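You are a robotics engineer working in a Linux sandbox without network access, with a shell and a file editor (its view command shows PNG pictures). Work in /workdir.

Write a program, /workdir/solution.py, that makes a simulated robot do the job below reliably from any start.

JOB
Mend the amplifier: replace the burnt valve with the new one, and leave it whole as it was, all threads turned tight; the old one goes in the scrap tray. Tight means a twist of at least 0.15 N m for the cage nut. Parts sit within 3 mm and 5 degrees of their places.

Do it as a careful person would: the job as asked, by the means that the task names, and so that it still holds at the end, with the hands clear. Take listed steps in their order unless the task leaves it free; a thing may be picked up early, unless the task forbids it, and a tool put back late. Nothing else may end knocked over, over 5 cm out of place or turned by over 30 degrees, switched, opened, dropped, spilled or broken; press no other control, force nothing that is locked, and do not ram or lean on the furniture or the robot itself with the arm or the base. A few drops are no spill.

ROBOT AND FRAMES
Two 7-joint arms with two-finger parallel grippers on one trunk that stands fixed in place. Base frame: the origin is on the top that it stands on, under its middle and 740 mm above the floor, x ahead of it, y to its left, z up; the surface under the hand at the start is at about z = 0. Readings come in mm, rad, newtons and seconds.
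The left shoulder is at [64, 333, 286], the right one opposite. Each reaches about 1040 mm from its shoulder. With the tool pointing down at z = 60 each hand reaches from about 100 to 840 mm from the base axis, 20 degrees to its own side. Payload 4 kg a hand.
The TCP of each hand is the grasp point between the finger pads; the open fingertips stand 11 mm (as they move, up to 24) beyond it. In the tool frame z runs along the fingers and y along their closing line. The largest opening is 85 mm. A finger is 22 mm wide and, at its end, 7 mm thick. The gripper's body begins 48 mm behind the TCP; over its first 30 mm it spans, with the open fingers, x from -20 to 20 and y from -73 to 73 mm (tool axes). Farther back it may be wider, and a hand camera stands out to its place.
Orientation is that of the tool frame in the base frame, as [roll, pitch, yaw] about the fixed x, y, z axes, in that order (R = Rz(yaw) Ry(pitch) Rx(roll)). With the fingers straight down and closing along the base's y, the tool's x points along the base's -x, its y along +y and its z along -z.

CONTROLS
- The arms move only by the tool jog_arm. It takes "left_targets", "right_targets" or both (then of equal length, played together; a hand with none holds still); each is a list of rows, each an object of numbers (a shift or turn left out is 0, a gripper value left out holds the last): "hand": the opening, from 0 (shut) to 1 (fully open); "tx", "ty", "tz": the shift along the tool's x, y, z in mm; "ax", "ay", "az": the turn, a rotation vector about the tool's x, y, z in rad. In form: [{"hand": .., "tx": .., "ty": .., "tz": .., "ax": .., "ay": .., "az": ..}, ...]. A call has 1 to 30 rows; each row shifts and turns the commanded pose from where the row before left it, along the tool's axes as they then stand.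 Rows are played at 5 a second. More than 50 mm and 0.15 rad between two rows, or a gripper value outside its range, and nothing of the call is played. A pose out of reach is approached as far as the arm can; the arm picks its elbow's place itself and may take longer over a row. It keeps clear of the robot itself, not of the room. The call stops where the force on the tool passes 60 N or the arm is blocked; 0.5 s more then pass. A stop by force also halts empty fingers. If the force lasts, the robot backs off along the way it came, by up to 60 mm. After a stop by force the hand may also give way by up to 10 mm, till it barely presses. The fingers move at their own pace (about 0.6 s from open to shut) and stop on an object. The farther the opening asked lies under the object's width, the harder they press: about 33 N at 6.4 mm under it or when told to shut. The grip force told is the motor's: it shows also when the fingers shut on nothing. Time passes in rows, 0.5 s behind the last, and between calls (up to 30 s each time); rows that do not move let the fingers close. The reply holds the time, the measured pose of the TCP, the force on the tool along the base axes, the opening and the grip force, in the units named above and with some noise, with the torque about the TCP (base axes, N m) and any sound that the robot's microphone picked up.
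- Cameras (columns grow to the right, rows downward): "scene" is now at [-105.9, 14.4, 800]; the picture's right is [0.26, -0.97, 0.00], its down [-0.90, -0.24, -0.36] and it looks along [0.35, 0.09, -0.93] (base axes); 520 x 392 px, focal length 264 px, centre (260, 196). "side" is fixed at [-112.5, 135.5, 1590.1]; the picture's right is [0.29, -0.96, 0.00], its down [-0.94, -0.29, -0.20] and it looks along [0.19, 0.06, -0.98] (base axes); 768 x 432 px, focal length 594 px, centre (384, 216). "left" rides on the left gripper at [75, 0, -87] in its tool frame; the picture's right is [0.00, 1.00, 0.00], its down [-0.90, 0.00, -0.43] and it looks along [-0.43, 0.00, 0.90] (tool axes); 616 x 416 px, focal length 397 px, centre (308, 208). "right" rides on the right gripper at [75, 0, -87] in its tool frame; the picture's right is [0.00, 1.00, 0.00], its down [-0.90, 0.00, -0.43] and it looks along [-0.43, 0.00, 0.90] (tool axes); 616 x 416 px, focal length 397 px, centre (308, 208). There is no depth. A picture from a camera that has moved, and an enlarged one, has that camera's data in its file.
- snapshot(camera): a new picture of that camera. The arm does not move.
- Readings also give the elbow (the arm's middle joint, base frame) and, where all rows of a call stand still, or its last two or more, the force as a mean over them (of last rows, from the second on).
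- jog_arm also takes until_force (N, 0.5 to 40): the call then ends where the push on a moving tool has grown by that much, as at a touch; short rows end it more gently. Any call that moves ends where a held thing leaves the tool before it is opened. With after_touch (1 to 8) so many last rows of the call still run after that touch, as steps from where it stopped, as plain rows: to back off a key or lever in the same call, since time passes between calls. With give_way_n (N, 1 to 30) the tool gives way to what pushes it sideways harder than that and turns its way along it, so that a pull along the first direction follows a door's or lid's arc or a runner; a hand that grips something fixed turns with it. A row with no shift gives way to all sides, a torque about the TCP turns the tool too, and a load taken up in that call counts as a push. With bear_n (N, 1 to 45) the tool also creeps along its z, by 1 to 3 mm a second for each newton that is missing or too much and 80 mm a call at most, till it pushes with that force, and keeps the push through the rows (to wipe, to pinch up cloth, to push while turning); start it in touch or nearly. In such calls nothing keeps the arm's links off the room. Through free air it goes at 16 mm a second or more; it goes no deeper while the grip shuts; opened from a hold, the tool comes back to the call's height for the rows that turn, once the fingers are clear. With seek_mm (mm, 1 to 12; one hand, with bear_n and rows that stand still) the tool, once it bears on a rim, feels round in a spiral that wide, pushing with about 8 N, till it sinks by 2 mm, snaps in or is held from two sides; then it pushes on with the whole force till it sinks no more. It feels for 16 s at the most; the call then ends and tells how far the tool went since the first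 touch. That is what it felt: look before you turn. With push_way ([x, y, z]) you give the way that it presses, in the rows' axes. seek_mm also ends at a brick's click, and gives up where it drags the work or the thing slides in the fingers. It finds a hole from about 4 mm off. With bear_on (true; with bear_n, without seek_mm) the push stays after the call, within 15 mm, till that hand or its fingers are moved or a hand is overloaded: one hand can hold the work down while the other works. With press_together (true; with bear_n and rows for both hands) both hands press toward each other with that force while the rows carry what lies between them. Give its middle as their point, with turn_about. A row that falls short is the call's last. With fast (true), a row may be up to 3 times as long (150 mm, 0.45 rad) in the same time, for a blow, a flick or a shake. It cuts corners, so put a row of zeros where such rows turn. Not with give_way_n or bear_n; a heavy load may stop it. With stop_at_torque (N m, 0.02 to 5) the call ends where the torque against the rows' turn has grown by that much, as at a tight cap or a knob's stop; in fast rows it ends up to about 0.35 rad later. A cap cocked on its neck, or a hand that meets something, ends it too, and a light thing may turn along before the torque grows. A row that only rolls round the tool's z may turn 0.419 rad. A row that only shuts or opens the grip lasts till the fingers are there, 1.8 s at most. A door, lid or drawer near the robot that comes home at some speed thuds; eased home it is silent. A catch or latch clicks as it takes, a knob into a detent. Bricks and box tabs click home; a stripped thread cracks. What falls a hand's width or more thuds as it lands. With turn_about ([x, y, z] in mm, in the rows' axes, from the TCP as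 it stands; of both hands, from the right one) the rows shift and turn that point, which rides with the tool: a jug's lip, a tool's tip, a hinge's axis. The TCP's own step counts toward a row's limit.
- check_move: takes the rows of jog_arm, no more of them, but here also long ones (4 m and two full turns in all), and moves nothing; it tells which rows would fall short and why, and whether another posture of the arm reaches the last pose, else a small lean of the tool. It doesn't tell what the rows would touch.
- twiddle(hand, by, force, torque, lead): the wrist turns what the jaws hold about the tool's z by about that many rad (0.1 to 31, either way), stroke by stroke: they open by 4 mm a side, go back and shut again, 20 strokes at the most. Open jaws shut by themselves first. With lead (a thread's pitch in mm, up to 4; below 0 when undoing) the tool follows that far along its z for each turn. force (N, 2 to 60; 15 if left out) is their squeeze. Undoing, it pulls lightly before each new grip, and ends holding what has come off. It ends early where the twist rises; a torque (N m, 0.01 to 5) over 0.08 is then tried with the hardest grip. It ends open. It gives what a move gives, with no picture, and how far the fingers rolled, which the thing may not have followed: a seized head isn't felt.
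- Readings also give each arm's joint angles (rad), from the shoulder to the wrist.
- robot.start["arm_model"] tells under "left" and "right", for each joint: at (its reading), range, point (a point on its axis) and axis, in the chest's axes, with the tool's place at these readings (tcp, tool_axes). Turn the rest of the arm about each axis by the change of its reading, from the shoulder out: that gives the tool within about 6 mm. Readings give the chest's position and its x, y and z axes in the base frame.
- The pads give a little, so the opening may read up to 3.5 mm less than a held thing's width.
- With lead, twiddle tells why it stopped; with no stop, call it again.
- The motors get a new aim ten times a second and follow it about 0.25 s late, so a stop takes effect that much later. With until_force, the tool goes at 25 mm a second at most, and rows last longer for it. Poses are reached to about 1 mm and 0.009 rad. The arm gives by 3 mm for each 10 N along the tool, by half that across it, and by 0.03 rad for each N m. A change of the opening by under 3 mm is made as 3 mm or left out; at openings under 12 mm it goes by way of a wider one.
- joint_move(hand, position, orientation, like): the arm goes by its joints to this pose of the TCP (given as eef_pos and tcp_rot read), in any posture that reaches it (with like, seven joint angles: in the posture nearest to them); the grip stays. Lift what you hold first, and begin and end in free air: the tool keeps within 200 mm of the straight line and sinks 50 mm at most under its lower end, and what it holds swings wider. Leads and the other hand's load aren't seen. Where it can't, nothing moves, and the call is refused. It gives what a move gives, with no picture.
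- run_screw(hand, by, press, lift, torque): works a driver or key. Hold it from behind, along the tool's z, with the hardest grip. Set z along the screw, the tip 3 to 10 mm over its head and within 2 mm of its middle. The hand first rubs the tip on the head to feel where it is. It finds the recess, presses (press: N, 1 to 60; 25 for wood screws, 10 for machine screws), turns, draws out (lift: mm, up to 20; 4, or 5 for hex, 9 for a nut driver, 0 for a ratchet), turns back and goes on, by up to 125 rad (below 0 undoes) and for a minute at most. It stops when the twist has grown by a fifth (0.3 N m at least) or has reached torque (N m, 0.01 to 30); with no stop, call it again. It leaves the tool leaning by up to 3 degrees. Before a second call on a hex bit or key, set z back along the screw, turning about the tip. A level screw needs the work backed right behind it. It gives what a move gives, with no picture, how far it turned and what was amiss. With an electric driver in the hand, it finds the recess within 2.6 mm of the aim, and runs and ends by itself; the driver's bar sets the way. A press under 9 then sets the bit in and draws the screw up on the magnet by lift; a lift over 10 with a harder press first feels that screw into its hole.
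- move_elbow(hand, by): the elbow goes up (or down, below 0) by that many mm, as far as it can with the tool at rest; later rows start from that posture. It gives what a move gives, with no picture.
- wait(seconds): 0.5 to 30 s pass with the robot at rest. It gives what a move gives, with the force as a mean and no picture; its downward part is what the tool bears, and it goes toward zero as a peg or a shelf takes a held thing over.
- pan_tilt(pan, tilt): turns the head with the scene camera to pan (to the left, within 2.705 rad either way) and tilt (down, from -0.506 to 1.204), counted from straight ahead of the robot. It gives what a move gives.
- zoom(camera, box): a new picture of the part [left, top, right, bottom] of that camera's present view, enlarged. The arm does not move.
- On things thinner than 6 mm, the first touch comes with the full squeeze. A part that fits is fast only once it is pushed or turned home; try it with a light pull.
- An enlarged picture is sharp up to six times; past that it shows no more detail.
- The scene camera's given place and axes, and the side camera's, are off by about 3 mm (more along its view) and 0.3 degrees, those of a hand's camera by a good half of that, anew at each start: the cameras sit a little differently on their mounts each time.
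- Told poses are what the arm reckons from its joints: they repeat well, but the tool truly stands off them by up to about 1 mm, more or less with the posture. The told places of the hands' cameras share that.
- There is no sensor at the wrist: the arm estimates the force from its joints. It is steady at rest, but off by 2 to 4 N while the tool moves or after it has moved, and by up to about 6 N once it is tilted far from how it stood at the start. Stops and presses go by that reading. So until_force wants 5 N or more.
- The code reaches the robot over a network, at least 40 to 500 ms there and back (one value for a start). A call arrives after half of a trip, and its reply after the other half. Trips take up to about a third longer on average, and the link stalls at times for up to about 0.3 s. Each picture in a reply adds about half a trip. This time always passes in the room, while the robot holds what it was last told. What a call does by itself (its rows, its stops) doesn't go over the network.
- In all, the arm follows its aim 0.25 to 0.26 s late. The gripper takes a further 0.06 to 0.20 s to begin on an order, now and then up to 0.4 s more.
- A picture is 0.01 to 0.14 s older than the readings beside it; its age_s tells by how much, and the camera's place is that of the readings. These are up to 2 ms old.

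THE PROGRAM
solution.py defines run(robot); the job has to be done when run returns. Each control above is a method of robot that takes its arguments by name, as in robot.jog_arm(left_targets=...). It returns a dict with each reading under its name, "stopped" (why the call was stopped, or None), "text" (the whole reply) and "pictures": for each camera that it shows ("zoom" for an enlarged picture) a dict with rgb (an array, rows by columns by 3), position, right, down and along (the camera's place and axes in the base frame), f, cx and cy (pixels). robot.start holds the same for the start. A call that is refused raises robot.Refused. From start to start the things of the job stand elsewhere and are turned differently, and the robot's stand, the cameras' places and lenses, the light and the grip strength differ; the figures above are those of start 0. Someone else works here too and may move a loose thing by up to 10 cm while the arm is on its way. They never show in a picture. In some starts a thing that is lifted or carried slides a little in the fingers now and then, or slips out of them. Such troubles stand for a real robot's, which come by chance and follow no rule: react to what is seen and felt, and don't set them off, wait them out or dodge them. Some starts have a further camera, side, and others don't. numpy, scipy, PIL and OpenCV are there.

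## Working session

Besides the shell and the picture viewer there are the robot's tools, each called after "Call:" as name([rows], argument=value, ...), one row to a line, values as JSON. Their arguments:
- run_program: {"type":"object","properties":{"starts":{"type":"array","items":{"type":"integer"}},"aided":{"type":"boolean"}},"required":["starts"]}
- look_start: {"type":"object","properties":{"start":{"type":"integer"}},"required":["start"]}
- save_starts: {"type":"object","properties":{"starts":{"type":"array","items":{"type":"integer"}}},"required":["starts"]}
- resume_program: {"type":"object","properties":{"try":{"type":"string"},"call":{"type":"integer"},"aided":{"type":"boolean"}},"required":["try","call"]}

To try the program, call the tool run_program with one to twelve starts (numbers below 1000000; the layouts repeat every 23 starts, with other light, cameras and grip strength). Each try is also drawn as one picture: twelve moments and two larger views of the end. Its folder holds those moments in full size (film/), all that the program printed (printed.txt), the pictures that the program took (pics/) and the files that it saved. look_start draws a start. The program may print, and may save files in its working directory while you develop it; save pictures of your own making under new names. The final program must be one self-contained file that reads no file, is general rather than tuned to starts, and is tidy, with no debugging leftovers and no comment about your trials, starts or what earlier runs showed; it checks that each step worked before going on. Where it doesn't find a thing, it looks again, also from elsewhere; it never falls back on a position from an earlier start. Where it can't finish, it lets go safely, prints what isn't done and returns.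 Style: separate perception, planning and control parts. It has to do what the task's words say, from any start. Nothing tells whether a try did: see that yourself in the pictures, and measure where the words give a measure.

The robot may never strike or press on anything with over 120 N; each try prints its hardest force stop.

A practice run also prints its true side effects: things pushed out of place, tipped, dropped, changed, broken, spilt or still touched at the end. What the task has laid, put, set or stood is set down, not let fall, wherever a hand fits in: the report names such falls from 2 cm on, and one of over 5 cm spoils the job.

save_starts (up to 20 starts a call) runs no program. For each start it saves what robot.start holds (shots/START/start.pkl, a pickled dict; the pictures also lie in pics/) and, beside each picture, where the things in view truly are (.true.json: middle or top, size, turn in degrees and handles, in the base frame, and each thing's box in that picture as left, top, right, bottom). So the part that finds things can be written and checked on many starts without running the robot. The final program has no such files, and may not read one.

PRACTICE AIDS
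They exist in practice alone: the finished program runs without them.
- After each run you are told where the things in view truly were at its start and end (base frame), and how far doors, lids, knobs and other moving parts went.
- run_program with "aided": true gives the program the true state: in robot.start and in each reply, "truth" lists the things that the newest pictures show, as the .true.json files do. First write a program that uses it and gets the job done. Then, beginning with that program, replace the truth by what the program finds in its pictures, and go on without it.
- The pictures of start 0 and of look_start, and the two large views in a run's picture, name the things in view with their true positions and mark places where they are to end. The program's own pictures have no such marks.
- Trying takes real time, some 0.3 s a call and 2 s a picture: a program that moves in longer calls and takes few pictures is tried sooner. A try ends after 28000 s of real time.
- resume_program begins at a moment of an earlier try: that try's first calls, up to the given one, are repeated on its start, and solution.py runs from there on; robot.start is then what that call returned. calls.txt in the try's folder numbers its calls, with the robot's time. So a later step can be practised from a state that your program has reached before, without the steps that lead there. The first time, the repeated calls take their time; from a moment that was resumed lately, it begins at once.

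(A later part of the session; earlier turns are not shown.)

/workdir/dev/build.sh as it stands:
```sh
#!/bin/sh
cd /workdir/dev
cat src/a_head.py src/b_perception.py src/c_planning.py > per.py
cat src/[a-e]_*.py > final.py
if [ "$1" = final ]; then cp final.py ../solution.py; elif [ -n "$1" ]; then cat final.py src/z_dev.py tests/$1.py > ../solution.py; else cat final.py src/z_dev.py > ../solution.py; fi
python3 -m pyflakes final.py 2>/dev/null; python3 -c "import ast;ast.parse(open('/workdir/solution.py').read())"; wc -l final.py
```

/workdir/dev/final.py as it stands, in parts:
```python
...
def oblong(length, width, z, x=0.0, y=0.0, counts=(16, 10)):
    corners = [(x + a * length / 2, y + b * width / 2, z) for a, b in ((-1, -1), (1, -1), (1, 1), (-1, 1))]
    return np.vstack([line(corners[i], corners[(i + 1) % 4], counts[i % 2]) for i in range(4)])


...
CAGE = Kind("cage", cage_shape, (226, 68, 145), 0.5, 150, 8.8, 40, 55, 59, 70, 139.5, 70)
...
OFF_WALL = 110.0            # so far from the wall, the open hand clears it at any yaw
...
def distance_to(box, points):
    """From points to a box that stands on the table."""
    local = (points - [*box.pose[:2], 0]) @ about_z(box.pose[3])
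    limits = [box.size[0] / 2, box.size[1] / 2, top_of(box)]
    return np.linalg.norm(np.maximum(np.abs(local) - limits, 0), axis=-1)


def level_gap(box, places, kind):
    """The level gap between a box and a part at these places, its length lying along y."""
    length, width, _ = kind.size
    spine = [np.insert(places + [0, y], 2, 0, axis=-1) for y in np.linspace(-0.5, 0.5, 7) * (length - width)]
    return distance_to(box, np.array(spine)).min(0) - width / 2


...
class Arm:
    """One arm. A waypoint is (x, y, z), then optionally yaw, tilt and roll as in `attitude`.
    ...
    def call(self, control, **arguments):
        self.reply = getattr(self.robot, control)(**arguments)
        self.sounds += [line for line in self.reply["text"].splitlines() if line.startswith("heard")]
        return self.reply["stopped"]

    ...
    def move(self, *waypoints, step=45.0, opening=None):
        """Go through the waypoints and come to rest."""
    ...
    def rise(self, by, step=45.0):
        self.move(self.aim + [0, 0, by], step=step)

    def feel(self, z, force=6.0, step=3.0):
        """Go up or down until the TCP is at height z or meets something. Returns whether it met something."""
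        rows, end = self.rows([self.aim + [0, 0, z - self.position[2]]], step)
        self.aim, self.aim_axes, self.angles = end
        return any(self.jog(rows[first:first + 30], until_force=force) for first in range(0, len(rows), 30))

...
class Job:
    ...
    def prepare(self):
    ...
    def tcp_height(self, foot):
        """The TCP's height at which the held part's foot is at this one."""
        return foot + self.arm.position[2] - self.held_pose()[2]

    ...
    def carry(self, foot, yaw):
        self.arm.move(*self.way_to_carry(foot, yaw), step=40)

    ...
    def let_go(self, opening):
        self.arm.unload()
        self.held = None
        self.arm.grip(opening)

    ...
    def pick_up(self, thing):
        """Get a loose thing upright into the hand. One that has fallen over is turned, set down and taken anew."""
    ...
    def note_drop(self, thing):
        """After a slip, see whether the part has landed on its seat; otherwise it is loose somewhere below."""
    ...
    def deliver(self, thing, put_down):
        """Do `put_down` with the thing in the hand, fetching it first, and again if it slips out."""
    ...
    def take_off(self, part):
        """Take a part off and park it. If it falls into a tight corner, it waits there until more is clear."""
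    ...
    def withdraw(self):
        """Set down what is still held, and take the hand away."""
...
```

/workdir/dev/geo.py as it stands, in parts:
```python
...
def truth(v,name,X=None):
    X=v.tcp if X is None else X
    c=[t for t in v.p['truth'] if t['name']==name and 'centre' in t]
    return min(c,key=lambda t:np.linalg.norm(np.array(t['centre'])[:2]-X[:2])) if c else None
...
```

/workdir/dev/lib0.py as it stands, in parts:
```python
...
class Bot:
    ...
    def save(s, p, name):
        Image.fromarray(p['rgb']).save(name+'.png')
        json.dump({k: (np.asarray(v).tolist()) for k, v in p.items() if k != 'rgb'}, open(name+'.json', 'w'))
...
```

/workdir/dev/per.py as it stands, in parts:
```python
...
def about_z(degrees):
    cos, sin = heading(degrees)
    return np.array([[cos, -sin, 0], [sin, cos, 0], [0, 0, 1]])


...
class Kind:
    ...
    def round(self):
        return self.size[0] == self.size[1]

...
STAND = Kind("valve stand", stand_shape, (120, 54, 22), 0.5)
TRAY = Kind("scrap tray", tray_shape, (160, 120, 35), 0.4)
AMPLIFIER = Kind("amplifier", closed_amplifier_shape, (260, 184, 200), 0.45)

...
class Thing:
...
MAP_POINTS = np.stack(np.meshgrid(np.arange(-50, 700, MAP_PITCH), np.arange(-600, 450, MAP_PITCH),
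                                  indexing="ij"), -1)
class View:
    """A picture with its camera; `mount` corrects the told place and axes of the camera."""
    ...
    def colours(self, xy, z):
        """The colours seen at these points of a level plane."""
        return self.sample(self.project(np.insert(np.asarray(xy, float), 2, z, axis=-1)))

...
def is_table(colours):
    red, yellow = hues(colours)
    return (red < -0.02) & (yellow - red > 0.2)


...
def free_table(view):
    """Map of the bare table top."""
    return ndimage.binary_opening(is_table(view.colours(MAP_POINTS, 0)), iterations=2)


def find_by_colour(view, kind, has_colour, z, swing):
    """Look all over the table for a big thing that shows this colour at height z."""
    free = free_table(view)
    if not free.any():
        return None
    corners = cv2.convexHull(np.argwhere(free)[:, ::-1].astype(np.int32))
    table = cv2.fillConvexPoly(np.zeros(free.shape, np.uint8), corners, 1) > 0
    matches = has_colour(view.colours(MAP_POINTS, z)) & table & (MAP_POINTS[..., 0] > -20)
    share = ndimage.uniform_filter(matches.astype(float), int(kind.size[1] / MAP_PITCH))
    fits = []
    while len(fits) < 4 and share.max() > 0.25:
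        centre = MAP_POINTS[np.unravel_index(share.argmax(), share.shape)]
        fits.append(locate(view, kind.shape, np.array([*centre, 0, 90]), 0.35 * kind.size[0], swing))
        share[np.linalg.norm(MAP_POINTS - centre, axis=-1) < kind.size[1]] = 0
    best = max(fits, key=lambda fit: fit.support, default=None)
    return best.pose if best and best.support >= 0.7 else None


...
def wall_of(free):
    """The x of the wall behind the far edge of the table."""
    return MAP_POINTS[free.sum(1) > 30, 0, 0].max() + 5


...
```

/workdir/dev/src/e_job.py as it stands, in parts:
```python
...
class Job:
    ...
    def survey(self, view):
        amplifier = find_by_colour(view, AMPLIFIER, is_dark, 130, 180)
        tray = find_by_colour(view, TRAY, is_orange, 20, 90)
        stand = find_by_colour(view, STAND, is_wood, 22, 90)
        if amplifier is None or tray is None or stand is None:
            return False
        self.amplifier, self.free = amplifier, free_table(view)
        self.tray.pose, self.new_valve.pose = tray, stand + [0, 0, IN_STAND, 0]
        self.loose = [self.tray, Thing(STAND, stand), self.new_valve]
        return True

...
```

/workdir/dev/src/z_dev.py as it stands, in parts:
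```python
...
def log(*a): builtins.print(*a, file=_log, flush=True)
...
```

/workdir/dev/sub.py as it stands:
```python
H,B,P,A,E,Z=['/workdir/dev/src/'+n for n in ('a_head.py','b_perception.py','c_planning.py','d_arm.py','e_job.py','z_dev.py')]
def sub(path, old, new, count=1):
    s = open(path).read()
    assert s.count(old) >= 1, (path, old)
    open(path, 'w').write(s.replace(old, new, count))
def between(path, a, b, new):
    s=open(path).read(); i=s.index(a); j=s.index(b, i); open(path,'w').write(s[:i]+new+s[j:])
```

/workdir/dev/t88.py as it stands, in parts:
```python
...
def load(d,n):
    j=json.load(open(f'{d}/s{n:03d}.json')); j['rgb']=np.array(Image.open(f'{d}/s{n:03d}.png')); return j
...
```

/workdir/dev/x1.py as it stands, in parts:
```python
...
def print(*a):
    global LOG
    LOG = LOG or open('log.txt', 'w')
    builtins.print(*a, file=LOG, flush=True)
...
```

```bash
cd /workdir; grep -n "pic 9[0-7]$" runs/073_start16/log.txt | head -3; ls shots | wc -l; ls shots/7 shots/7/pics 2>/dev/null; python3 - <<'EOF'
import json,glob
for s in range(23):
    out=None
    for f in glob.glob(f'/workdir/shots/{s}/**/*.true.json',recursive=True):
        j=json.load(open(f)); L=j if isinstance(j,list) else j.get('things',j)
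        for t in L:
            if 'leaflet' in t['name']: out={k:v for k,v in t.items() if k not in('name','box')}
    print(s,out)
EOF
ls runs/069_start284/pics | head -8
```

```text
706:  #422 snapshot {'camera': 'right'} pic 90
711:  #424 snapshot {'camera': 'right'} pic 91
717:  #427 snapshot {'camera': 'right'} pic 92
83
shots/7:
pics
start.pkl

shots/7/pics:
000_left.json
000_left.png
000_left.true.json
000_right.json
000_right.png
000_right.true.json
000_scene.json
000_scene.png
000_scene.true.json
000_side.json
000_side.png
000_side.true.json
0 None
1 None
2 None
3 None
4 {'centre': [479.0, 481.0, 133.0], 'size': [420.0, 193.0, 265.0], 'yaw': -89.0, 'tilt': 0, 'foot_top_z': [0.0, 265.0]}
5 {'centre': [500.0, 464.0, 133.0], 'size': [420.0, 193.0, 265.0], 'yaw': -91.0, 'tilt': 0, 'foot_top_z': [0.0, 265.0]}
6 {'centre': [465.0, 556.0, 133.0], 'size': [420.0, 193.0, 265.0], 'yaw': -77.0, 'tilt': 0, 'foot_top_z': [0.0, 265.0]}
7 {'centre': [414.0, 362.0, 133.0], 'size': [420.0, 193.0, 265.0], 'yaw': -93.0, 'tilt': 0, 'foot_top_z': [0.0, 265.0]}
8 None
9 None
10 {'centre': [499.0, 396.0, 133.0], 'size': [420.0, 193.0, 265.0], 'yaw': -92.0, 'tilt': 0, 'foot_top_z': [0.0, 265.0]}
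11 None
12 {'centre': [455.0, 373.0, 133.0], 'size': [420.0, 193.0, 265.0], 'yaw': -102.0, 'tilt': 0, 'foot_top_z': [0.0, 265.0]}
13 None
14 {'centre': [417.0, 397.0, 133.0], 'size': [420.0, 193.0, 265.0], 'yaw': -89.0, 'tilt': 0, 'foot_top_z': [0.0, 265.0]}
15 None
16 {'centre': [401.0, 508.0, 133.0], 'size': [420.0, 193.0, 265.0], 'yaw': -83.0, 'tilt': 0, 'foot_top_z': [0.0, 265.0]}
17 None
18 {'centre': [451.0, 576.0, 133.0], 'size': [420.0, 193.0, 265.0], 'yaw': -91.0, 'tilt': 0, 'foot_top_z': [0.0, 265.0]}
19 None
20 None
21 None
22 {'centre': [465.0, 467.0, 133.0], 'size': [420.0, 193.0, 265.0], 'yaw': -89.0, 'tilt': 0, 'foot_top_z': [0.0, 265.0]}
000_left.json
000_left.png
000_right.json
000_right.png
000_scene.json
000_scene.png
000_side.json
000_side.png
```

```bash
cd /workdir; sed -n '750,775p' runs/073_start16/log.txt | cut -c1-150 | grep -v check_move | head -12; grep -n "pic 97\|pic 96" runs/073_start16/log.txt | cut -c1-80; cd dev; cat > t90.py <<'EOF'
import json,glob,numpy as np,cv2
from PIL import Image
from per import *
tiles=[]; data={}
for f in sorted(glob.glob('/workdir/runs/0[3-7]*/s001.json'))[::-1]:
    s=int(f.split('start')[1].split('/')[0])%23
    j=json.load(open(f)); t=[t for t in j['truth'] if 'leaflet' in t['name']]
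    if s in data or not t or j['f']>350: continue
    j['rgb']=np.array(Image.open(f[:-4]+'png')); v=View(j); data[s]=(f,free_table(v),t[0])
import pickle; pickle.dump(data,open('leaf.pkl','wb'))
for s in sorted(data):
    f,free,t=data[s]; j=json.load(open(f)); j['rgb']=np.array(Image.open(f[:-4]+'png')); v=View(j)
    im=np.uint8(np.clip(v.colours(MAP_POINTS,0),0,255)); im[free]=(im[free]*0.5+[0,100,0]).astype(np.uint8)
    c=np.array(t['centre'][:2]); R=about_z(t['yaw'])[:2,:2]
    P=(c+np.array([[-210,-96],[210,-96],[210,96],[-210,96]])@R.T-[-50,-600])/5
    im=np.ascontiguousarray(im); cv2.polylines(im,[np.int32(P[:,::-1])],True,(255,0,0),1)
    im=np.ascontiguousarray(im[::-1,::-1]); cv2.putText(im,str(s),(180,14),0,0.5,(0,0,255),1)
    tiles.append(im)
while len(tiles)%6: tiles.append(tiles[0]*0)
Image.fromarray(np.vstack([np.hstack(tiles[i:i+6]) for i in range(0,len(tiles),6)])).save('leaf.png'); print(sorted(data))
EOF
python3 t90.py
```

```text
TEST drop at [386.2   4.1 113.9  90.2] outward 0
  #445 [952.0] jog_arm 3 p=[327.5  20.7 286.7] F=[ 1.5 -0.6  1.4] Mz=0.19 w=30.4 g=0.0 q=[ 0.3  0.5 -0.9  1.5  0.4  1.3  0.3]  ['heard: thud']
  #446 [954.4] wait 0['seconds'] p=[328.2  20.3 286.8] F=[ 1.5 -0.6  1.5] Mz=0.21 w=30.4 g=0.1 q=[ 0.3  0.5 -0.9  1.5  0.4  1.3  0.3]  
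  #447 [955.8] pan_tilt 0['pan', 'tilt'] p=[328.2  20.3 286.8] F=[ 1.5 -0.7  1.5] Mz=0.21 w=30.4 g=0.0 q=[ 0.3  0.5 -0.9  1.5  0.4  1.3  0.3]  
CALL note_drop (<cage [500.1 -29.4   0.   90.2] lean=0>)
  #448 [957.1] jog_arm 1 p=[328.2  20.3 286.7] F=[ 1.5 -0.7  1.5] Mz=0.21 w=40.3 g=0.0 q=[ 0.3  0.5 -0.9  1.5  0.4  1.3  0.3]  
CALL pick_up (<cage [328.9  20.4   0.   90.2] lean=None>)
CALL find (<cage [328.9  20.4   0.   90.2] lean=None>)
  #450 [959.3] jog_arm 5 p=[328.9  45.5 289.7] F=[1.7 0.  1.6] Mz=0.22 w=85.1 g=0.0 q=[ 0.4  0.5 -0.9  1.4  0.4  1.4  0.3]  
CALL sightings (<cage [328.9  20.4   0.   90.2] lean=None>)
  #451 snapshot {'camera': 'right'} pic 97
RET sightings (([458.1  12.9   0.    8.1] s=0.54, 0)) 
744:  #441 snapshot {'camera': 'right'} pic 96
761:  #451 snapshot {'camera': 'right'} pic 97
[0, 2, 4, 6, 7, 8, 9, 11, 14, 15, 16, 17, 18, 19, 20, 21, 22]
```

View /workdir/dev/leaf.png

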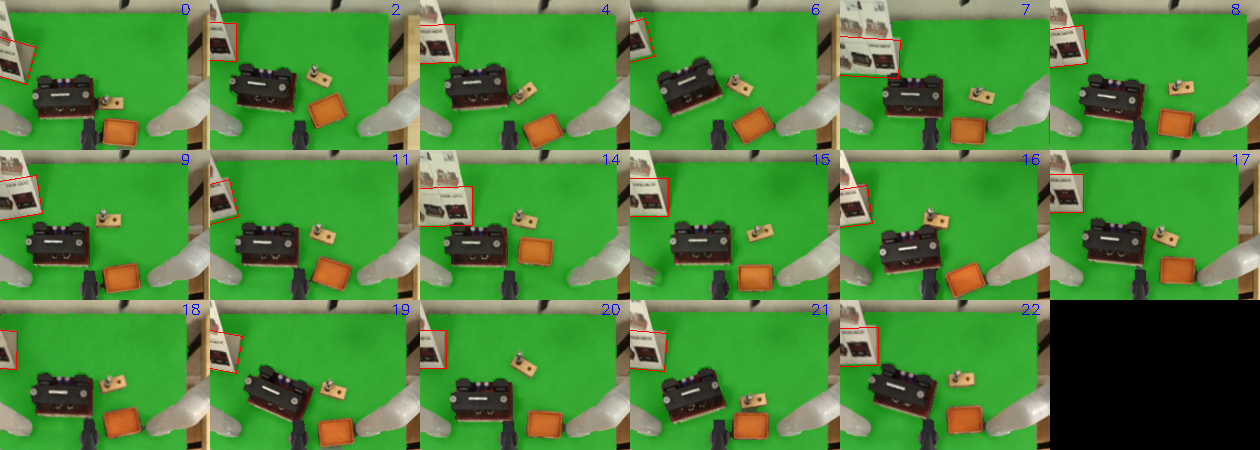

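```bash
cd /workdir/dev; python3 - <<'EOF'
from sub import *
sub(H, '''AMPLIFIER = Kind(''', '''LEAFLET = Kind("leaflet", None, (200, 420, 265), 0.0)
AMPLIFIER = Kind(''')
sub(B, '''def find_by_colour(view,''', '''def find_leaflet(view, wall):
    """The pose of the leaflet that stands at the far left, by the near right corner of its paper; or None."""
    colours, (x, y) = view.colours(MAP_POINTS, 0), np.moveaxis(MAP_POINTS, -1, 0)
    paper = (colours.mean(-1) > 140) & ~is_table(colours) & (x > 280) & (x < wall - 30) & (y > 100)
    points = MAP_POINTS[ndimage.binary_opening(paper, iterations=2)]
    return np.array([*points.min(0) + np.divide(LEAFLET.size[:2], 2), 0, 0]) if len(points) > 50 else None


def find_by_colour(view,''')
sub(E, '''        self.loose = [self.tray, Thing(STAND, stand), self.new_valve]
''', '''        leaflet = Thing(LEAFLET, find_leaflet(view, wall_of(self.free)))
        self.loose = [self.tray, Thing(STAND, stand), self.new_valve] + [leaflet] * (leaflet.pose is not None)
''')
EOF
./build.sh; cat > t91.py <<'EOF'
import json,glob,numpy as np,collections
from PIL import Image
from per import *
res=collections.defaultdict(list); truth={}
for f in sorted(glob.glob('/workdir/runs/0[4-7]*/s001.json')):
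    s=int(f.split('start')[1].split('/')[0])%23
    j=json.load(open(f))
    if j['f']>350: continue
    t=[t for t in j['truth'] if 'leaflet' in t['name']]
    if t:
        t=t[0]; P=np.array(t['centre'][:2])+np.array([[-210,-96],[210,-96],[210,96],[-210,96]])@about_z(t['yaw'])[:2,:2].T
        R=P[np.argsort(P[:,1])[:2]]; truth[s]=R.min(0).round()
    j['rgb']=np.array(Image.open(f[:-4]+'png')); v=View(j); p=find_leaflet(v,wall_of(free_table(v)))
    res[s].append(None if p is None else tuple((p[:2]-[100,210]).astype(int).tolist()))
for s in sorted(res): print(s,truth.get(s),collections.Counter(res[s]).most_common(6))
EOF
python3 t91.py
```

```text
2003 final.py
0 [279. 269.] [((290, 330), 8), ((295, 330), 3), ((290, 325), 1)]
1 None [((395, 235), 4), ((385, 240), 1), ((395, 215), 1), ((395, 230), 1)]
2 [390. 316.] [((400, 330), 10), ((410, 335), 2), ((405, 335), 1)]
3 None [((360, 165), 5), ((355, 165), 2), ((360, 160), 1), ((355, 195), 1), ((355, 155), 1)]
4 [387. 269.] [((385, 275), 6), ((390, 280), 2), ((385, 270), 1)]
5 None [((410, 265), 7), ((410, 260), 1), ((405, 265), 1)]
6 [419. 330.] [((415, 345), 4), ((405, 345), 1), ((420, 340), 1), ((410, 350), 1)]
7 [307. 147.] [((325, 160), 9), ((315, 150), 2), ((320, 165), 2), ((300, 160), 2), ((330, 175), 1)]
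8 [380. 263.] [((370, 270), 3), ((365, 270), 3), ((375, 270), 1)]
9 [382. 237.] [((355, 240), 3), ((355, 245), 3), ((365, 245), 1), ((360, 250), 1)]
10 None [((400, 190), 2), ((395, 190), 1), ((400, 195), 1), ((400, 185), 1)]
11 [366. 306.] [((350, 320), 7), ((345, 320), 2)]
12 None [((330, 155), 3), ((325, 155), 1), ((325, 170), 1)]
13 None [((380, 240), 5), ((370, 220), 2), ((375, 240), 1), ((375, 220), 1), ((375, 235), 1)]
14 [325. 185.] [((320, 190), 3), ((325, 195), 2)]
15 [367. 256.] [((370, 265), 4), ((365, 260), 2), ((380, 265), 1)]
16 [331. 288.] [((325, 300), 3), ((320, 295), 2), ((310, 295), 1)]
17 [387. 283.] [((395, 295), 3), ((390, 280), 1)]
18 [351. 364.] [((360, 380), 3), ((365, 380), 1), ((355, 375), 1)]
19 [330. 286.] [((340, 320), 2), ((335, 325), 1), ((345, 325), 1), ((345, 330), 1), ((340, 330), 1)]
20 [357. 318.] [((355, 335), 2), ((365, 320), 1), ((370, 335), 1), ((360, 325), 1)]
21 [342. 264.] [((355, 285), 5), ((345, 290), 3)]
22 [372. 255.] [((380, 270), 2), ((375, 260), 1)]
```

```bash
cd /workdir/dev; python3 - <<'EOF'
from sub import *
sub(B, "np.array([*points.min(0) + np.divide(LEAFLET.size[:2], 2), 0, 0]) if len(points) > 50 else None", "np.array([*points.min(0) - 10 + np.divide(LEAFLET.size[:2], 2), 0, 0]) if len(points) > 50 else None")
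EOF
cat > tests/tip.py <<'EOF'


# test: the cage is tipped over close to the amplifier, the stand, the leaflet or the wall
def _tip(job, rng):
    arm, cage = job.arm, job.cage
    boxes = job.boxes(but=cage)
    for _ in range(20000):
        pose = np.array([rng.uniform(300, 560), rng.uniform(-90, 60), 0, 90]); way = rng.choice([-1, 1])
        if min(level_gap(b, pose[:2], CAGE) for b in boxes) < 15 or pose[0] > wall_of(job.free) - OFF_WALL: continue
        body = oblong(226, 90, 10, y=-way * 79)[:, :3] @ about_z(90).T + pose[:3]
        reach = oblong(226, 170, 10, y=-way * 119)[:, :3] @ about_z(90).T + pose[:3]
        top = oblong(226, 125, 40, y=-way * 96)[:, :3] @ about_z(90).T + pose[:3]
        others = [b for b in boxes if b.size[2] != 22 or b.size[0] != 120]
        if min(distance_to(b, top).min() for b in others) > 0 and min(distance_to(b, reach).min() for b in boxes) == 0: break
    else: print('no place', end=' ')
    job.carry(pose[:3] + [0, 0, 30], 90); arm.feel(job.tcp_height(-5))
    job.let_go(24); log('TEST tip', pose, way)
    arm.move(arm.aim + [way * 75, 0, 8], step=10); arm.rise(60); arm.call('wait', seconds=1.5)
    t = [(t['centre'], t['tilt']) for t in job.robot.pan_tilt(pan=0, tilt=1.2).get('truth', []) if t['name'] == 'valve cage' and 'centre' in t]
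    print('cage', t, end=' ')
    job.held = cage; job.note_drop(cage)
def _test(robot):
    job = Job(robot); rng = np.random.default_rng(int(abs(robot.start['right_eef_pos'][1]) * 10 + robot.start['pictures']['scene']['f'] * 100))
    job.prepare()
    try:
        for part in job.parts[:3]: job.take_off(part)
    except Unfinished as e:
        print('FAILED before the test', e); return
    for k in range(4):
        drags_before = _state.get('drags', 0)
        try:
            try:
                job.pick_up(job.cage); _tip(job, rng)
            except Dropped: job.note_drop(job.cage); print('own slip', end=' ')
            job.deliver(job.cage, job.set_down)
            print('ok', _state.get('drags', 0) - drags_before); log('TEST ok')
        except Unfinished as e:
            print('FAILED', _state.get('drags', 0) - drags_before, e); log('TEST failed'); break
    job.withdraw()
_wipe = Arm.wipe
def _count_wipe(arm, *a): _state['drags'] = _state.get('drags', 0) + 1; return _wipe(arm, *a)
Arm.wipe = _count_wipe
_run = _test
EOF
./build.sh tip; awk 'length>120' final.py
```

```text
2003 final.py
```

Call:
run_program(starts=[3,5,7,11,14,16,20,21], aided=true)

```text
start 3: the program ran to its end; ended at 1102 s after 452 calls; force stops 0; side effects: none; picture: runs/074_start3/film.png
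truly, at the start (base frame, mm): amplifier chassis middle [219.0, 158.0, 94.0], turned -91.0 degrees; valve cage middle [176.0, 158.0, 128.0], turned -91.0 degrees; good valve middle [176.0, 186.0, 102.0], turned -91.0 degrees; new valve middle [317.0, -95.0, 55.0], turned -150.0 degrees; cage nut middle [177.0, 254.0, 184.0], turned -91.0 degrees; cage nut middle [174.0, 62.0, 184.0], turned -91.0 degrees; burnt valve middle [175.0, 130.0, 102.0], turned -91.0 degrees; scrap tray top [154.0, -98.0, 2.0], turned -108.0 degrees
truly, at the end (base frame, mm): amplifier chassis middle [219.0, 158.0, 94.0], turned -91.0 degrees; valve clamp middle [176.0, 158.0, 154.0], turned -91.0 degrees; valve cage middle [383.0, 4.0, 47.0], turned -87.0 degrees; good valve middle [176.0, 186.0, 102.0], turned -91.0 degrees; new valve middle [317.0, -95.0, 55.0], turned -150.0 degrees; cage nut middle [326.0, -253.0, 8.0], turned 90.0 degrees; cage nut middle [475.0, -265.0, 8.0], turned 19.0 degrees; burnt valve middle [175.0, 130.0, 102.0], turned -91.0 degrees; scrap tray top [154.0, -98.0, 2.0], turned -108.0 degrees; valve stand middle [332.0, -121.0, 11.0], turned -60.0 degrees; scrap tray middle [154.0, -98.0, 18.0], turned -108.0 degrees
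cage [([554.0, -58.0, 34.0], 90)] ok 1
cage [([567.0, -87.0, 34.0], 90)] ok 1
cage [([383.0, 4.0, 47.0], 90)] FAILED 0 the cage could not be picked up

start 5: the program ran to its end; ended at 1050 s after 484 calls; force stops 0; side effects: none; picture: runs/074_start5/film.png
truly, at the start (base frame, mm): amplifier chassis middle [249.0, 149.0, 94.0], turned -102.0 degrees; valve cage middle [207.0, 158.0, 128.0], turned -102.0 degrees; new valve middle [260.0, -56.0, 55.0], turned -159.0 degrees; cage nut middle [227.0, 252.0, 184.0], turned -102.0 degrees; cage nut middle [187.0, 64.0, 184.0], turned -102.0 degrees; scrap tray top [72.0, -178.0, 2.0], turned -101.0 degrees; valve stand middle [270.0, -84.0, 11.0], turned -69.0 degrees; amplifier leaflet middle [500.0, 464.0, 133.0], turned -91.0 degrees
truly, at the end (base frame, mm): amplifier chassis middle [249.0, 150.0, 94.0], turned -102.0 degrees; valve clamp middle [207.0, 158.0, 154.0], turned -102.0 degrees; valve cage middle [485.0, -30.0, 73.0], turned -90.0 degrees; good valve middle [213.0, 186.0, 102.0], turned -102.0 degrees; new valve middle [260.0, -56.0, 55.0], turned -159.0 degrees; clamp cap middle [220.0, 221.0, 155.0], turned -102.0 degrees; cage nut middle [366.0, -200.0, 8.0], turned 56.0 degrees; cage nut middle [471.0, -244.0, 8.0], turned -17.0 degrees; burnt valve middle [201.0, 131.0, 102.0], turned -102.0 degrees; scrap tray top [72.0, -178.0, 2.0], turned -101.0 degrees; valve stand middle [270.0, -84.0, 11.0], turned -69.0 degrees; scrap tray middle [72.0, -178.0, 18.0], turned -101.0 degrees
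cage [([569.0, 53.0, 34.0], 90)] ok 1
cage [([543.0, -42.0, 34.0], 90)] ok 1
cage [([416.0, 52.0, 34.0], 90)] ok 1
cage [([545.0, 29.0, 34.0], 90)] ok 1

start 7: the program ran to its end; ended at 1386 s after 560 calls; force stops 0; side effects: none; picture: runs/074_start7/film.png
truly, at the start (base frame, mm): amplifier chassis middle [181.0, 73.0, 94.0], turned -92.0 degrees; valve cage middle [138.0, 75.0, 128.0], turned -92.0 degrees; good valve middle [139.0, 103.0, 102.0], turned -92.0 degrees; new valve middle [208.0, -220.0, 55.0], turned 165.0 degrees; cage nut middle [141.0, 171.0, 184.0], turned -92.0 degrees; cage nut middle [135.0, -21.0, 184.0], turned -92.0 degrees; burnt valve middle [137.0, 47.0, 102.0], turned -92.0 degrees; scrap tray top [30.0, -180.0, 2.0], turned -93.0 degrees; amplifier leaflet middle [414.0, 362.0, 133.0], turned -93.0 degrees
truly, at the end (base frame, mm): amplifier chassis middle [181.0, 73.0, 94.0], turned -92.0 degrees; valve clamp middle [138.0, 75.0, 154.0], turned -92.0 degrees; valve cage middle [480.0, -54.0, 73.0], turned -90.0 degrees; good valve middle [139.0, 103.0, 102.0], turned -92.0 degrees; new valve middle [208.0, -220.0, 55.0], turned 165.0 degrees; clamp cap middle [140.0, 139.0, 155.0], turned -92.0 degrees; cage nut middle [330.0, -241.0, 8.0], turned 106.0 degrees; cage nut middle [476.0, -270.0, 8.0], turned 20.0 degrees; burnt valve middle [137.0, 47.0, 102.0], turned -92.0 degrees; scrap tray top [30.0, -180.0, 2.0], turned -93.0 degrees; valve stand middle [200.0, -249.0, 11.0], turned -105.0 degrees; scrap tray middle [30.0, -180.0, 18.0], turned -93.0 degrees; amplifier leaflet middle [414.0, 362.0, 133.0], turned -93.0 degrees
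cage [([508.0, -8.0, 34.0], 90)] ok 1
cage [([504.0, -20.0, 34.0], 90)] ok 1
cage [([339.0, -63.0, 47.0], 80)] ok 4
cage [([344.0, -85.0, 34.0], 90)] ok 1

start 11: the program ran to its end; ended at 911 s after 465 calls; force stops 0; side effects: none; picture: runs/074_start11/film.png
truly, at the start (base frame, mm): amplifier chassis middle [189.0, 136.0, 94.0], turned -92.0 degrees; valve cage middle [146.0, 138.0, 128.0], turned -92.0 degrees; new valve middle [266.0, -85.0, 55.0], turned 161.0 degrees; cage nut middle [149.0, 234.0, 184.0], turned -92.0 degrees; cage nut middle [143.0, 42.0, 184.0], turned -92.0 degrees; scrap tray top [66.0, -156.0, 2.0], turned -108.0 degrees; valve stand middle [256.0, -113.0, 11.0], turned -109.0 degrees
truly, at the end (base frame, mm): amplifier chassis middle [189.0, 136.0, 94.0], turned -92.0 degrees; valve clamp middle [146.0, 138.0, 154.0], turned -92.0 degrees; valve cage middle [485.0, -31.0, 73.0], turned -90.0 degrees; good valve middle [147.0, 166.0, 102.0], turned -92.0 degrees; new valve middle [197.0, -76.0, 19.0], turned -63.0 degrees; cage nut middle [356.0, -209.0, 8.0], turned 135.0 degrees; cage nut middle [470.0, -244.0, 8.0], turned 19.0 degrees; burnt valve middle [145.0, 110.0, 102.0], turned -92.0 degrees; scrap tray top [66.0, -156.0, 2.0], turned -108.0 degrees; valve stand middle [253.0, -114.0, 11.0], turned -108.0 degrees; amplifier leaflet middle [408.0, 533.0, 133.0], turned -76.0 degrees; scrap tray middle [66.0, -156.0, 18.0], turned -108.0 degrees
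cage [([569.0, -60.0, 34.0], 90)] ok 1
cage [([358.0, -82.0, 42.0], 90)] ok 0
cage [([560.0, 12.0, 34.0], 90)] ok 1
cage [([370.0, 39.0, 34.0], 90)] ok 1

start 14: the program ran to its end; ended at 919 s after 467 calls; force stops 0; side effects: none; picture: runs/074_start14/film.png
truly, at the start (base frame, mm): amplifier chassis middle [197.0, 143.0, 94.0], turned -91.0 degrees; valve cage middle [154.0, 143.0, 128.0], turned -91.0 degrees; new valve middle [344.0, -45.0, 55.0], turned 167.0 degrees; cage nut middle [156.0, 239.0, 184.0], turned -91.0 degrees; cage nut middle [153.0, 47.0, 184.0], turned -91.0 degrees; scrap tray top [183.0, -127.0, 2.0], turned -96.0 degrees; valve stand middle [337.0, -74.0, 11.0], turned -103.0 degrees; amplifier leaflet middle [417.0, 397.0, 133.0], turned -89.0 degrees
truly, at the end (base frame, mm): amplifier chassis middle [197.0, 143.0, 94.0], turned -91.0 degrees; valve clamp middle [154.0, 143.0, 154.0], turned -91.0 degrees; valve cage middle [499.0, -31.0, 73.0], turned -90.0 degrees; good valve middle [155.0, 171.0, 102.0], turned -91.0 degrees; new valve middle [166.0, -19.0, 15.0], turned -108.0 degrees; clamp cap middle [156.0, 207.0, 155.0], turned -91.0 degrees; clamp cap middle [153.0, 79.0, 155.0], turned -91.0 degrees; cage nut middle [320.0, -203.0, 8.0], turned 92.0 degrees; cage nut middle [470.0, -244.0, 8.0], turned 20.0 degrees; burnt valve middle [154.0, 115.0, 102.0], turned -91.0 degrees; scrap tray top [178.0, -128.0, 2.0], turned -95.0 degrees; valve stand middle [292.0, -81.0, 11.0], turned -88.0 degrees; scrap tray middle [178.0, -128.0, 18.0], turned -95.0 degrees; amplifier leaflet middle [417.0, 397.0, 133.0], turned -89.0 degrees
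cage [([364.0, -67.0, 56.0], 90)] ok 0
cage [([330.0, -77.0, 56.0], 90)] ok 0
cage [([355.0, -92.0, 54.0], 83)] ok 0
cage [([545.0, 49.0, 34.0], 90)] ok 1

start 16: the program ran to its end; ended at 531 s after 208 calls; force stops 0; side effects: none; picture: runs/074_start16/film.png
truly, at the start (base frame, mm): amplifier chassis middle [170.0, 85.0, 94.0], turned -83.0 degrees; valve cage middle [127.0, 79.0, 128.0], turned -83.0 degrees; new valve middle [337.0, -5.0, 55.0], turned 169.0 degrees; cage nut middle [115.0, 175.0, 184.0], turned -83.0 degrees; cage nut middle [140.0, -16.0, 184.0], turned -83.0 degrees; scrap tray top [39.0, -174.0, 2.0], turned -68.0 degrees; valve stand middle [331.0, -34.0, 11.0], turned -101.0 degrees; amplifier leaflet middle [401.0, 508.0, 133.0], turned -83.0 degrees
truly, at the end (base frame, mm): amplifier chassis middle [170.0, 85.0, 94.0], turned -83.0 degrees; valve clamp middle [128.0, 79.0, 154.0], turned -83.0 degrees; valve cage middle [394.0, -69.0, 49.0], turned -108.0 degrees; good valve middle [124.0, 107.0, 102.0], turned -83.0 degrees; new valve middle [299.0, 38.0, 15.0], turned 178.0 degrees; clamp cap middle [119.0, 143.0, 155.0], turned -83.0 degrees; clamp cap middle [136.0, 16.0, 155.0], turned -83.0 degrees; cage nut middle [180.0, 82.0, 63.0], turned -112.0 degrees; cage nut middle [469.0, -245.0, 8.0], turned 73.0 degrees; burnt valve middle [131.0, 52.0, 102.0], turned -83.0 degrees; scrap tray top [39.0, -174.0, 2.0], turned -68.0 degrees; valve stand middle [331.0, -34.0, 11.0], turned -101.0 degrees; amplifier leaflet middle [401.0, 508.0, 133.0], turned -83.0 degrees; scrap tray middle [39.0, -174.0, 18.0], turned -68.0 degrees
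cage [([394.0, -69.0, 49.0], 78)] FAILED 0 the cage lies where the hand cannot get at it

start 20: the program ran to its end; ended at 1139 s after 528 calls; force stops 0; side effects: none; picture: runs/074_start20/film.png
truly, at the start (base frame, mm): amplifier chassis middle [177.0, 113.0, 94.0], turned -90.0 degrees; valve cage middle [134.0, 114.0, 128.0], turned -90.0 degrees; new valve middle [377.0, -50.0, 55.0], turned 149.0 degrees; cage nut middle [134.0, 210.0, 184.0], turned -90.0 degrees; cage nut middle [133.0, 18.0, 184.0], turned -90.0 degrees; scrap tray top [74.0, -174.0, 2.0], turned -94.0 degrees; valve stand middle [361.0, -76.0, 11.0], turned -121.0 degrees
truly, at the end (base frame, mm): amplifier chassis middle [177.0, 113.0, 94.0], turned -90.0 degrees; valve clamp middle [134.0, 114.0, 154.0], turned -90.0 degrees; valve cage middle [504.0, -193.0, 73.0], turned -90.0 degrees; good valve middle [134.0, 142.0, 102.0], turned -90.0 degrees; new valve middle [236.0, -56.0, 15.0], turned 121.0 degrees; clamp cap middle [134.0, 178.0, 155.0], turned -90.0 degrees; clamp cap middle [134.0, 50.0, 155.0], turned -90.0 degrees; cage nut middle [297.0, -188.0, 8.0], turned 128.0 degrees; cage nut middle [359.0, -199.0, 8.0], turned 15.0 degrees; burnt valve middle [134.0, 86.0, 102.0], turned -90.0 degrees; scrap tray top [74.0, -174.0, 2.0], turned -94.0 degrees; valve stand middle [306.0, -92.0, 11.0], turned -82.0 degrees; scrap tray middle [74.0, -174.0, 18.0], turned -94.0 degrees; amplifier leaflet middle [453.0, 528.0, 133.0], turned -90.0 degrees
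cage [([570.0, -25.0, 34.0], 90)] ok 1
cage [([568.0, -38.0, 34.0], 90)] ok 1
cage [([386.0, -91.0, 56.0], 83)] ok 0
cage [([391.0, 35.0, 49.0], 88)] ok 0

start 21: the program ran to its end; ended at 1039 s after 463 calls; force stops 0; side effects: none; picture: runs/074_start21/film.png
truly, at the start (base frame, mm): amplifier chassis middle [192.0, 120.0, 94.0], turned -73.0 degrees; valve cage middle [151.0, 107.0, 128.0], turned -73.0 degrees; new valve middle [179.0, -135.0, 55.0], turned -170.0 degrees; cage nut middle [123.0, 198.0, 184.0], turned -73.0 degrees; cage nut middle [180.0, 15.0, 184.0], turned -73.0 degrees; scrap tray top [61.0, -152.0, 2.0], turned -91.0 degrees; valve stand middle [184.0, -165.0, 11.0], turned -80.0 degrees
truly, at the end (base frame, mm): amplifier chassis middle [192.0, 120.0, 94.0], turned -73.0 degrees; valve clamp middle [151.0, 107.0, 154.0], turned -73.0 degrees; valve cage middle [484.0, -29.0, 73.0], turned -90.0 degrees; good valve middle [143.0, 134.0, 102.0], turned -73.0 degrees; new valve middle [179.0, -135.0, 55.0], turned -170.0 degrees; clamp cap middle [132.0, 168.0, 155.0], turned -73.0 degrees; clamp cap middle [171.0, 46.0, 155.0], turned -73.0 degrees; cage nut middle [361.0, -219.0, 8.0], turned 127.0 degrees; cage nut middle [471.0, -243.0, 8.0], turned 21.0 degrees; burnt valve middle [160.0, 80.0, 102.0], turned -73.0 degrees; scrap tray top [61.0, -152.0, 2.0], turned -91.0 degrees; valve stand middle [184.0, -165.0, 11.0], turned -80.0 degrees; scrap tray middle [61.0, -152.0, 18.0], turned -91.0 degrees; amplifier leaflet middle [452.0, 480.0, 133.0], turned -94.0 degrees
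cage [([396.0, -83.0, 42.0], 90)] ok 1
cage [([379.0, -8.0, 48.0], 79)] ok 4
own slip ok 0
cage [([378.0, -30.0, 34.0], 90)] ok 1
```

```bash
cd /workdir; for s in 3 16; do echo "== $s"; tac runs/074_start$s/log.txt | awk '{print} /TEST tip/{exit}' | tac | grep -v "check_move\|^  #\|CALL find\|CALL sightings\|RET sightings\|CALL identify\|RET identify" | cut -c1-170 | head -12; done; for s in 7 21; do echo "== $s"; grep -A8 "CALL drag_clear" runs/074_start$s/log.txt | grep "CALL drag\|bear_n" | cut -c1-130; done
```

```text
== 3
TEST tip [507.6  -7.3   0.   90. ] -1
CALL note_drop (<cage [502.8 -50.2  -0.   90.2] lean=0>)
CALL pick_up (<cage [431.2  -7.3   0.   90.2] lean=None>)
REC pic53 cage -> [316.2  -0.9 -95.  -86.9] s=0.90 m=74 lean=(-5.3759166015937, 90.37112797173221) truth-fit=[66.8  4.9 95. ] tilt 90
REC pic54 cage -> [316.5  -1.1 -94.7 -86.7] s=0.87 m=66 lean=(-5.097922635591026, 90.22248825561425) truth-fit=[66.5  5.1 94.7] tilt 90
CALL drag_clear (<cage [316.5  -1.1 -94.7 -86.7] lean=(-5.097922635591026, 90.22248825561425)>)
RET drag_clear False 
CALL reach_for (<cage [316.5  -1.1 -94.7 -86.7] lean=(-5.097922635591026, 90.22248825561425)>, ())
RET reach_for Grasp[  3.3   0.   70.   85.   -6.7   0.    0.  -69.1] 
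REC pic55 cage -> [316.1   0.4 -94.7 -87. ] s=0.89 m=92 lean=(-6.707336880396387, 90.63956120784653) truth-fit=[66.9  3.6 94.7] tilt 90
REC pic56 cage -> [316.4  -1.1 -95.  -86.8] s=0.89 m=72 lean=(-5.168152433187922, 90.45611926244034) truth-fit=[66.6  5.1 95. ] tilt 90
CALL drag_clear (<cage [316.4  -1.1 -95.  -86.8] lean=(-5.168152433187922, 90.45611926244034)>)
== 16
TEST tip [447.4 -84.3   0.   90. ] -1
CALL note_drop (<cage [501.8 -30.9   0.   89.6] lean=0>)
CALL pick_up (<cage [372.2 -84.    0.   89.6] lean=None>)
REC pic38 cage -> [ 334.6  -49.   -76.7 -107.8] s=0.97 m=107 lean=(0.07344960486679539, 77.80573611931342) truth-fit=[ 59.4 -20.   76.7] tilt 78
REC pic39 cage -> [ 334.3  -49.2  -77.6 -107.7] s=0.93 m=92 lean=(0.057726202760898404, 78.34211405482755) truth-fit=[ 59.7 -19.8  77.6] tilt 78
CALL drag_clear (<cage [ 334.3  -49.2  -77.6 -107.7] lean=(0.057726202760898404, 78.34211405482755)>)
RET drag_clear False 
CALL reach_for (<cage [ 334.3  -49.2  -77.6 -107.7] lean=(0.057726202760898404, 78.34211405482755)>, ())
RAISE reach_for Unreachable the cage lies where the hand cannot get at it
RAISE pick_up Unreachable the cage lies where the hand cannot get at it
TEST failed
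CALL withdraw ()
== 7
CALL drag_clear (<cage [ 575.1   -7.4 -103.   -90.3] lean=(-0.021000048522945368, -88.67374421487388)>)
  #179 [512.4] jog_arm 16['bear_n'] p=[430.3  -5.2  92.2] F=[ 4.1 -3.6 12.5] Mz=-0.06 w=0.0 g=24.9 q=[ 0.3  0.8 -0.6  1.6  0.5  0.
CALL drag_clear (<cage [ 570.3  -32.9 -103.2 -102.1] lean=(-0.06371339264368402, -88.78830979836778)>)
  #259 [687.6] jog_arm 16['bear_n'] p=[427.5 -15.4  92.3] F=[ 3.7 -1.1 10.6] Mz=0.03 w=0.0 g=24.2 q=[ 0.3  0.8 -0.6  1.7  0.5  0.9
CALL drag_clear (<cage [273.6 -62.1 -79.5 -90.6] lean=(0.8383273929363894, 79.2559200460062)>)
  #388 [966.9] jog_arm 16['bear_n'] p=[421.2 -62.2  92.3] F=[-5.1 -2.1 10.7] Mz=0.01 w=0.0 g=24.9 q=[ 0.5  0.6 -0.2  1.8  0.1  0.8
CALL drag_clear (<cage [274.3 -62.2 -79.8 -90.6] lean=(1.1264191781173458, 79.67320802953542)>)
  #402 [1011.0] jog_arm 16['bear_n'] p=[422.4 -62.1  92.3] F=[-5.9 -2.9 11.2] Mz=0.04 w=0.0 g=25.0 q=[ 0.5  0.6 -0.2  1.8  0.1  0.
CALL drag_clear (<cage [274.7 -61.1 -79.3 -90.6] lean=(0.344065493066503, 79.40179996082139)>)
  #415 [1053.2] jog_arm 16['bear_n'] p=[422.8 -61.5  92.6] F=[-4.4 -3.4 11.9] Mz=0.04 w=0.0 g=24.7 q=[ 0.5  0.6 -0.2  1.8  0.1  0.
CALL drag_clear (<cage [ 281.8  -59.6 -105.4  -91.8] lean=(-0.1073966763502324, 90.34540766383549)>)
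  #430 [1098.3] jog_arm 16['bear_n'] p=[429.  -60.7  92.3] F=[-6.9 -1.9 13.2] Mz=0.07 w=0.0 g=24.9 q=[ 0.5  0.6 -0.2  1.8  0.2  0.
CALL drag_clear (<cage [ 277.6  -89.5 -105.3  -86.3] lean=(0.5754427735735009, 90.14798049576521)>)
  #512 [1279.1] jog_arm 16['bear_n'] p=[416.9 -49.6  92.2] F=[-5.8 -5.  12.3] Mz=0.14 w=0.0 g=24.5 q=[ 0.5  0.6 -0.2  1.8  0.2  0.
== 21
CALL drag_clear (<cage [329.6 -86.1 -98.4 -87.8] lean=(-4.116718073696135, 90.20187873745407)>)
  #160 [425.0] jog_arm 16['bear_n'] p=[468.7 -47.7  91.8] F=[-4. -3. 11.] Mz=0.09 w=0.0 g=29.6 q=[ 0.2  0.8 -0.8  1.6  0.7  1.   1
CALL drag_clear (<cage [313.   -9.2 -79.  -90. ] lean=(0.9725003669513108, 79.40906883410315)>)
  #233 [570.9] jog_arm 16['bear_n'] p=[460.9  -7.4  91.2] F=[-0.8  2.1 10.9] Mz=0.02 w=0.0 g=28.9 q=[ 0.4  0.8 -0.5  1.6  0.4  0.9
CALL drag_clear (<cage [313.9  -9.3 -78.7 -90.1] lean=(0.9281530780241087, 79.17390653135199)>)
  #246 [605.6] jog_arm 16['bear_n'] p=[461.3  -7.4  92.1] F=[-2.5  0.7 10. ] Mz=0.13 w=0.0 g=29.2 q=[ 0.4  0.8 -0.5  1.5  0.4  0.9
CALL drag_clear (<cage [317.9  -8.5 -79.6 -90.6] lean=(0.793261662048569, 79.42149195212491)>)
  #259 [640.2] jog_arm 16['bear_n'] p=[466.   -8.1  91.4] F=[-1.5  0.1  9.4] Mz=0.08 w=0.0 g=32.5 q=[ 0.4  0.8 -0.5  1.5  0.4  0.9
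CALL drag_clear (<cage [318.9  -7.9 -79.7 -90.8] lean=(0.5336619322518156, 79.33209914931956)>)
  #272 [676.0] jog_arm 16['bear_n'] p=[456.2 -41.5  91.4] F=[-3.   2.1 12.6] Mz=-0.02 w=0.0 g=29.5 q=[ 0.6  0.7 -0.1  1.7  0.1  0.
CALL drag_clear (<cage [ 311.1  -31.9 -105.9  -89.7] lean=(0.5954523549350991, 89.86282345928805)>)
  #400 [902.0] jog_arm 16['bear_n'] p=[462.  -31.8  61.5] F=[-4.  -2.6 12.5] Mz=0.0 w=0.0 g=31.9 q=[ 0.6  0.7 -0.1  1.6  0.1  0.8 
```

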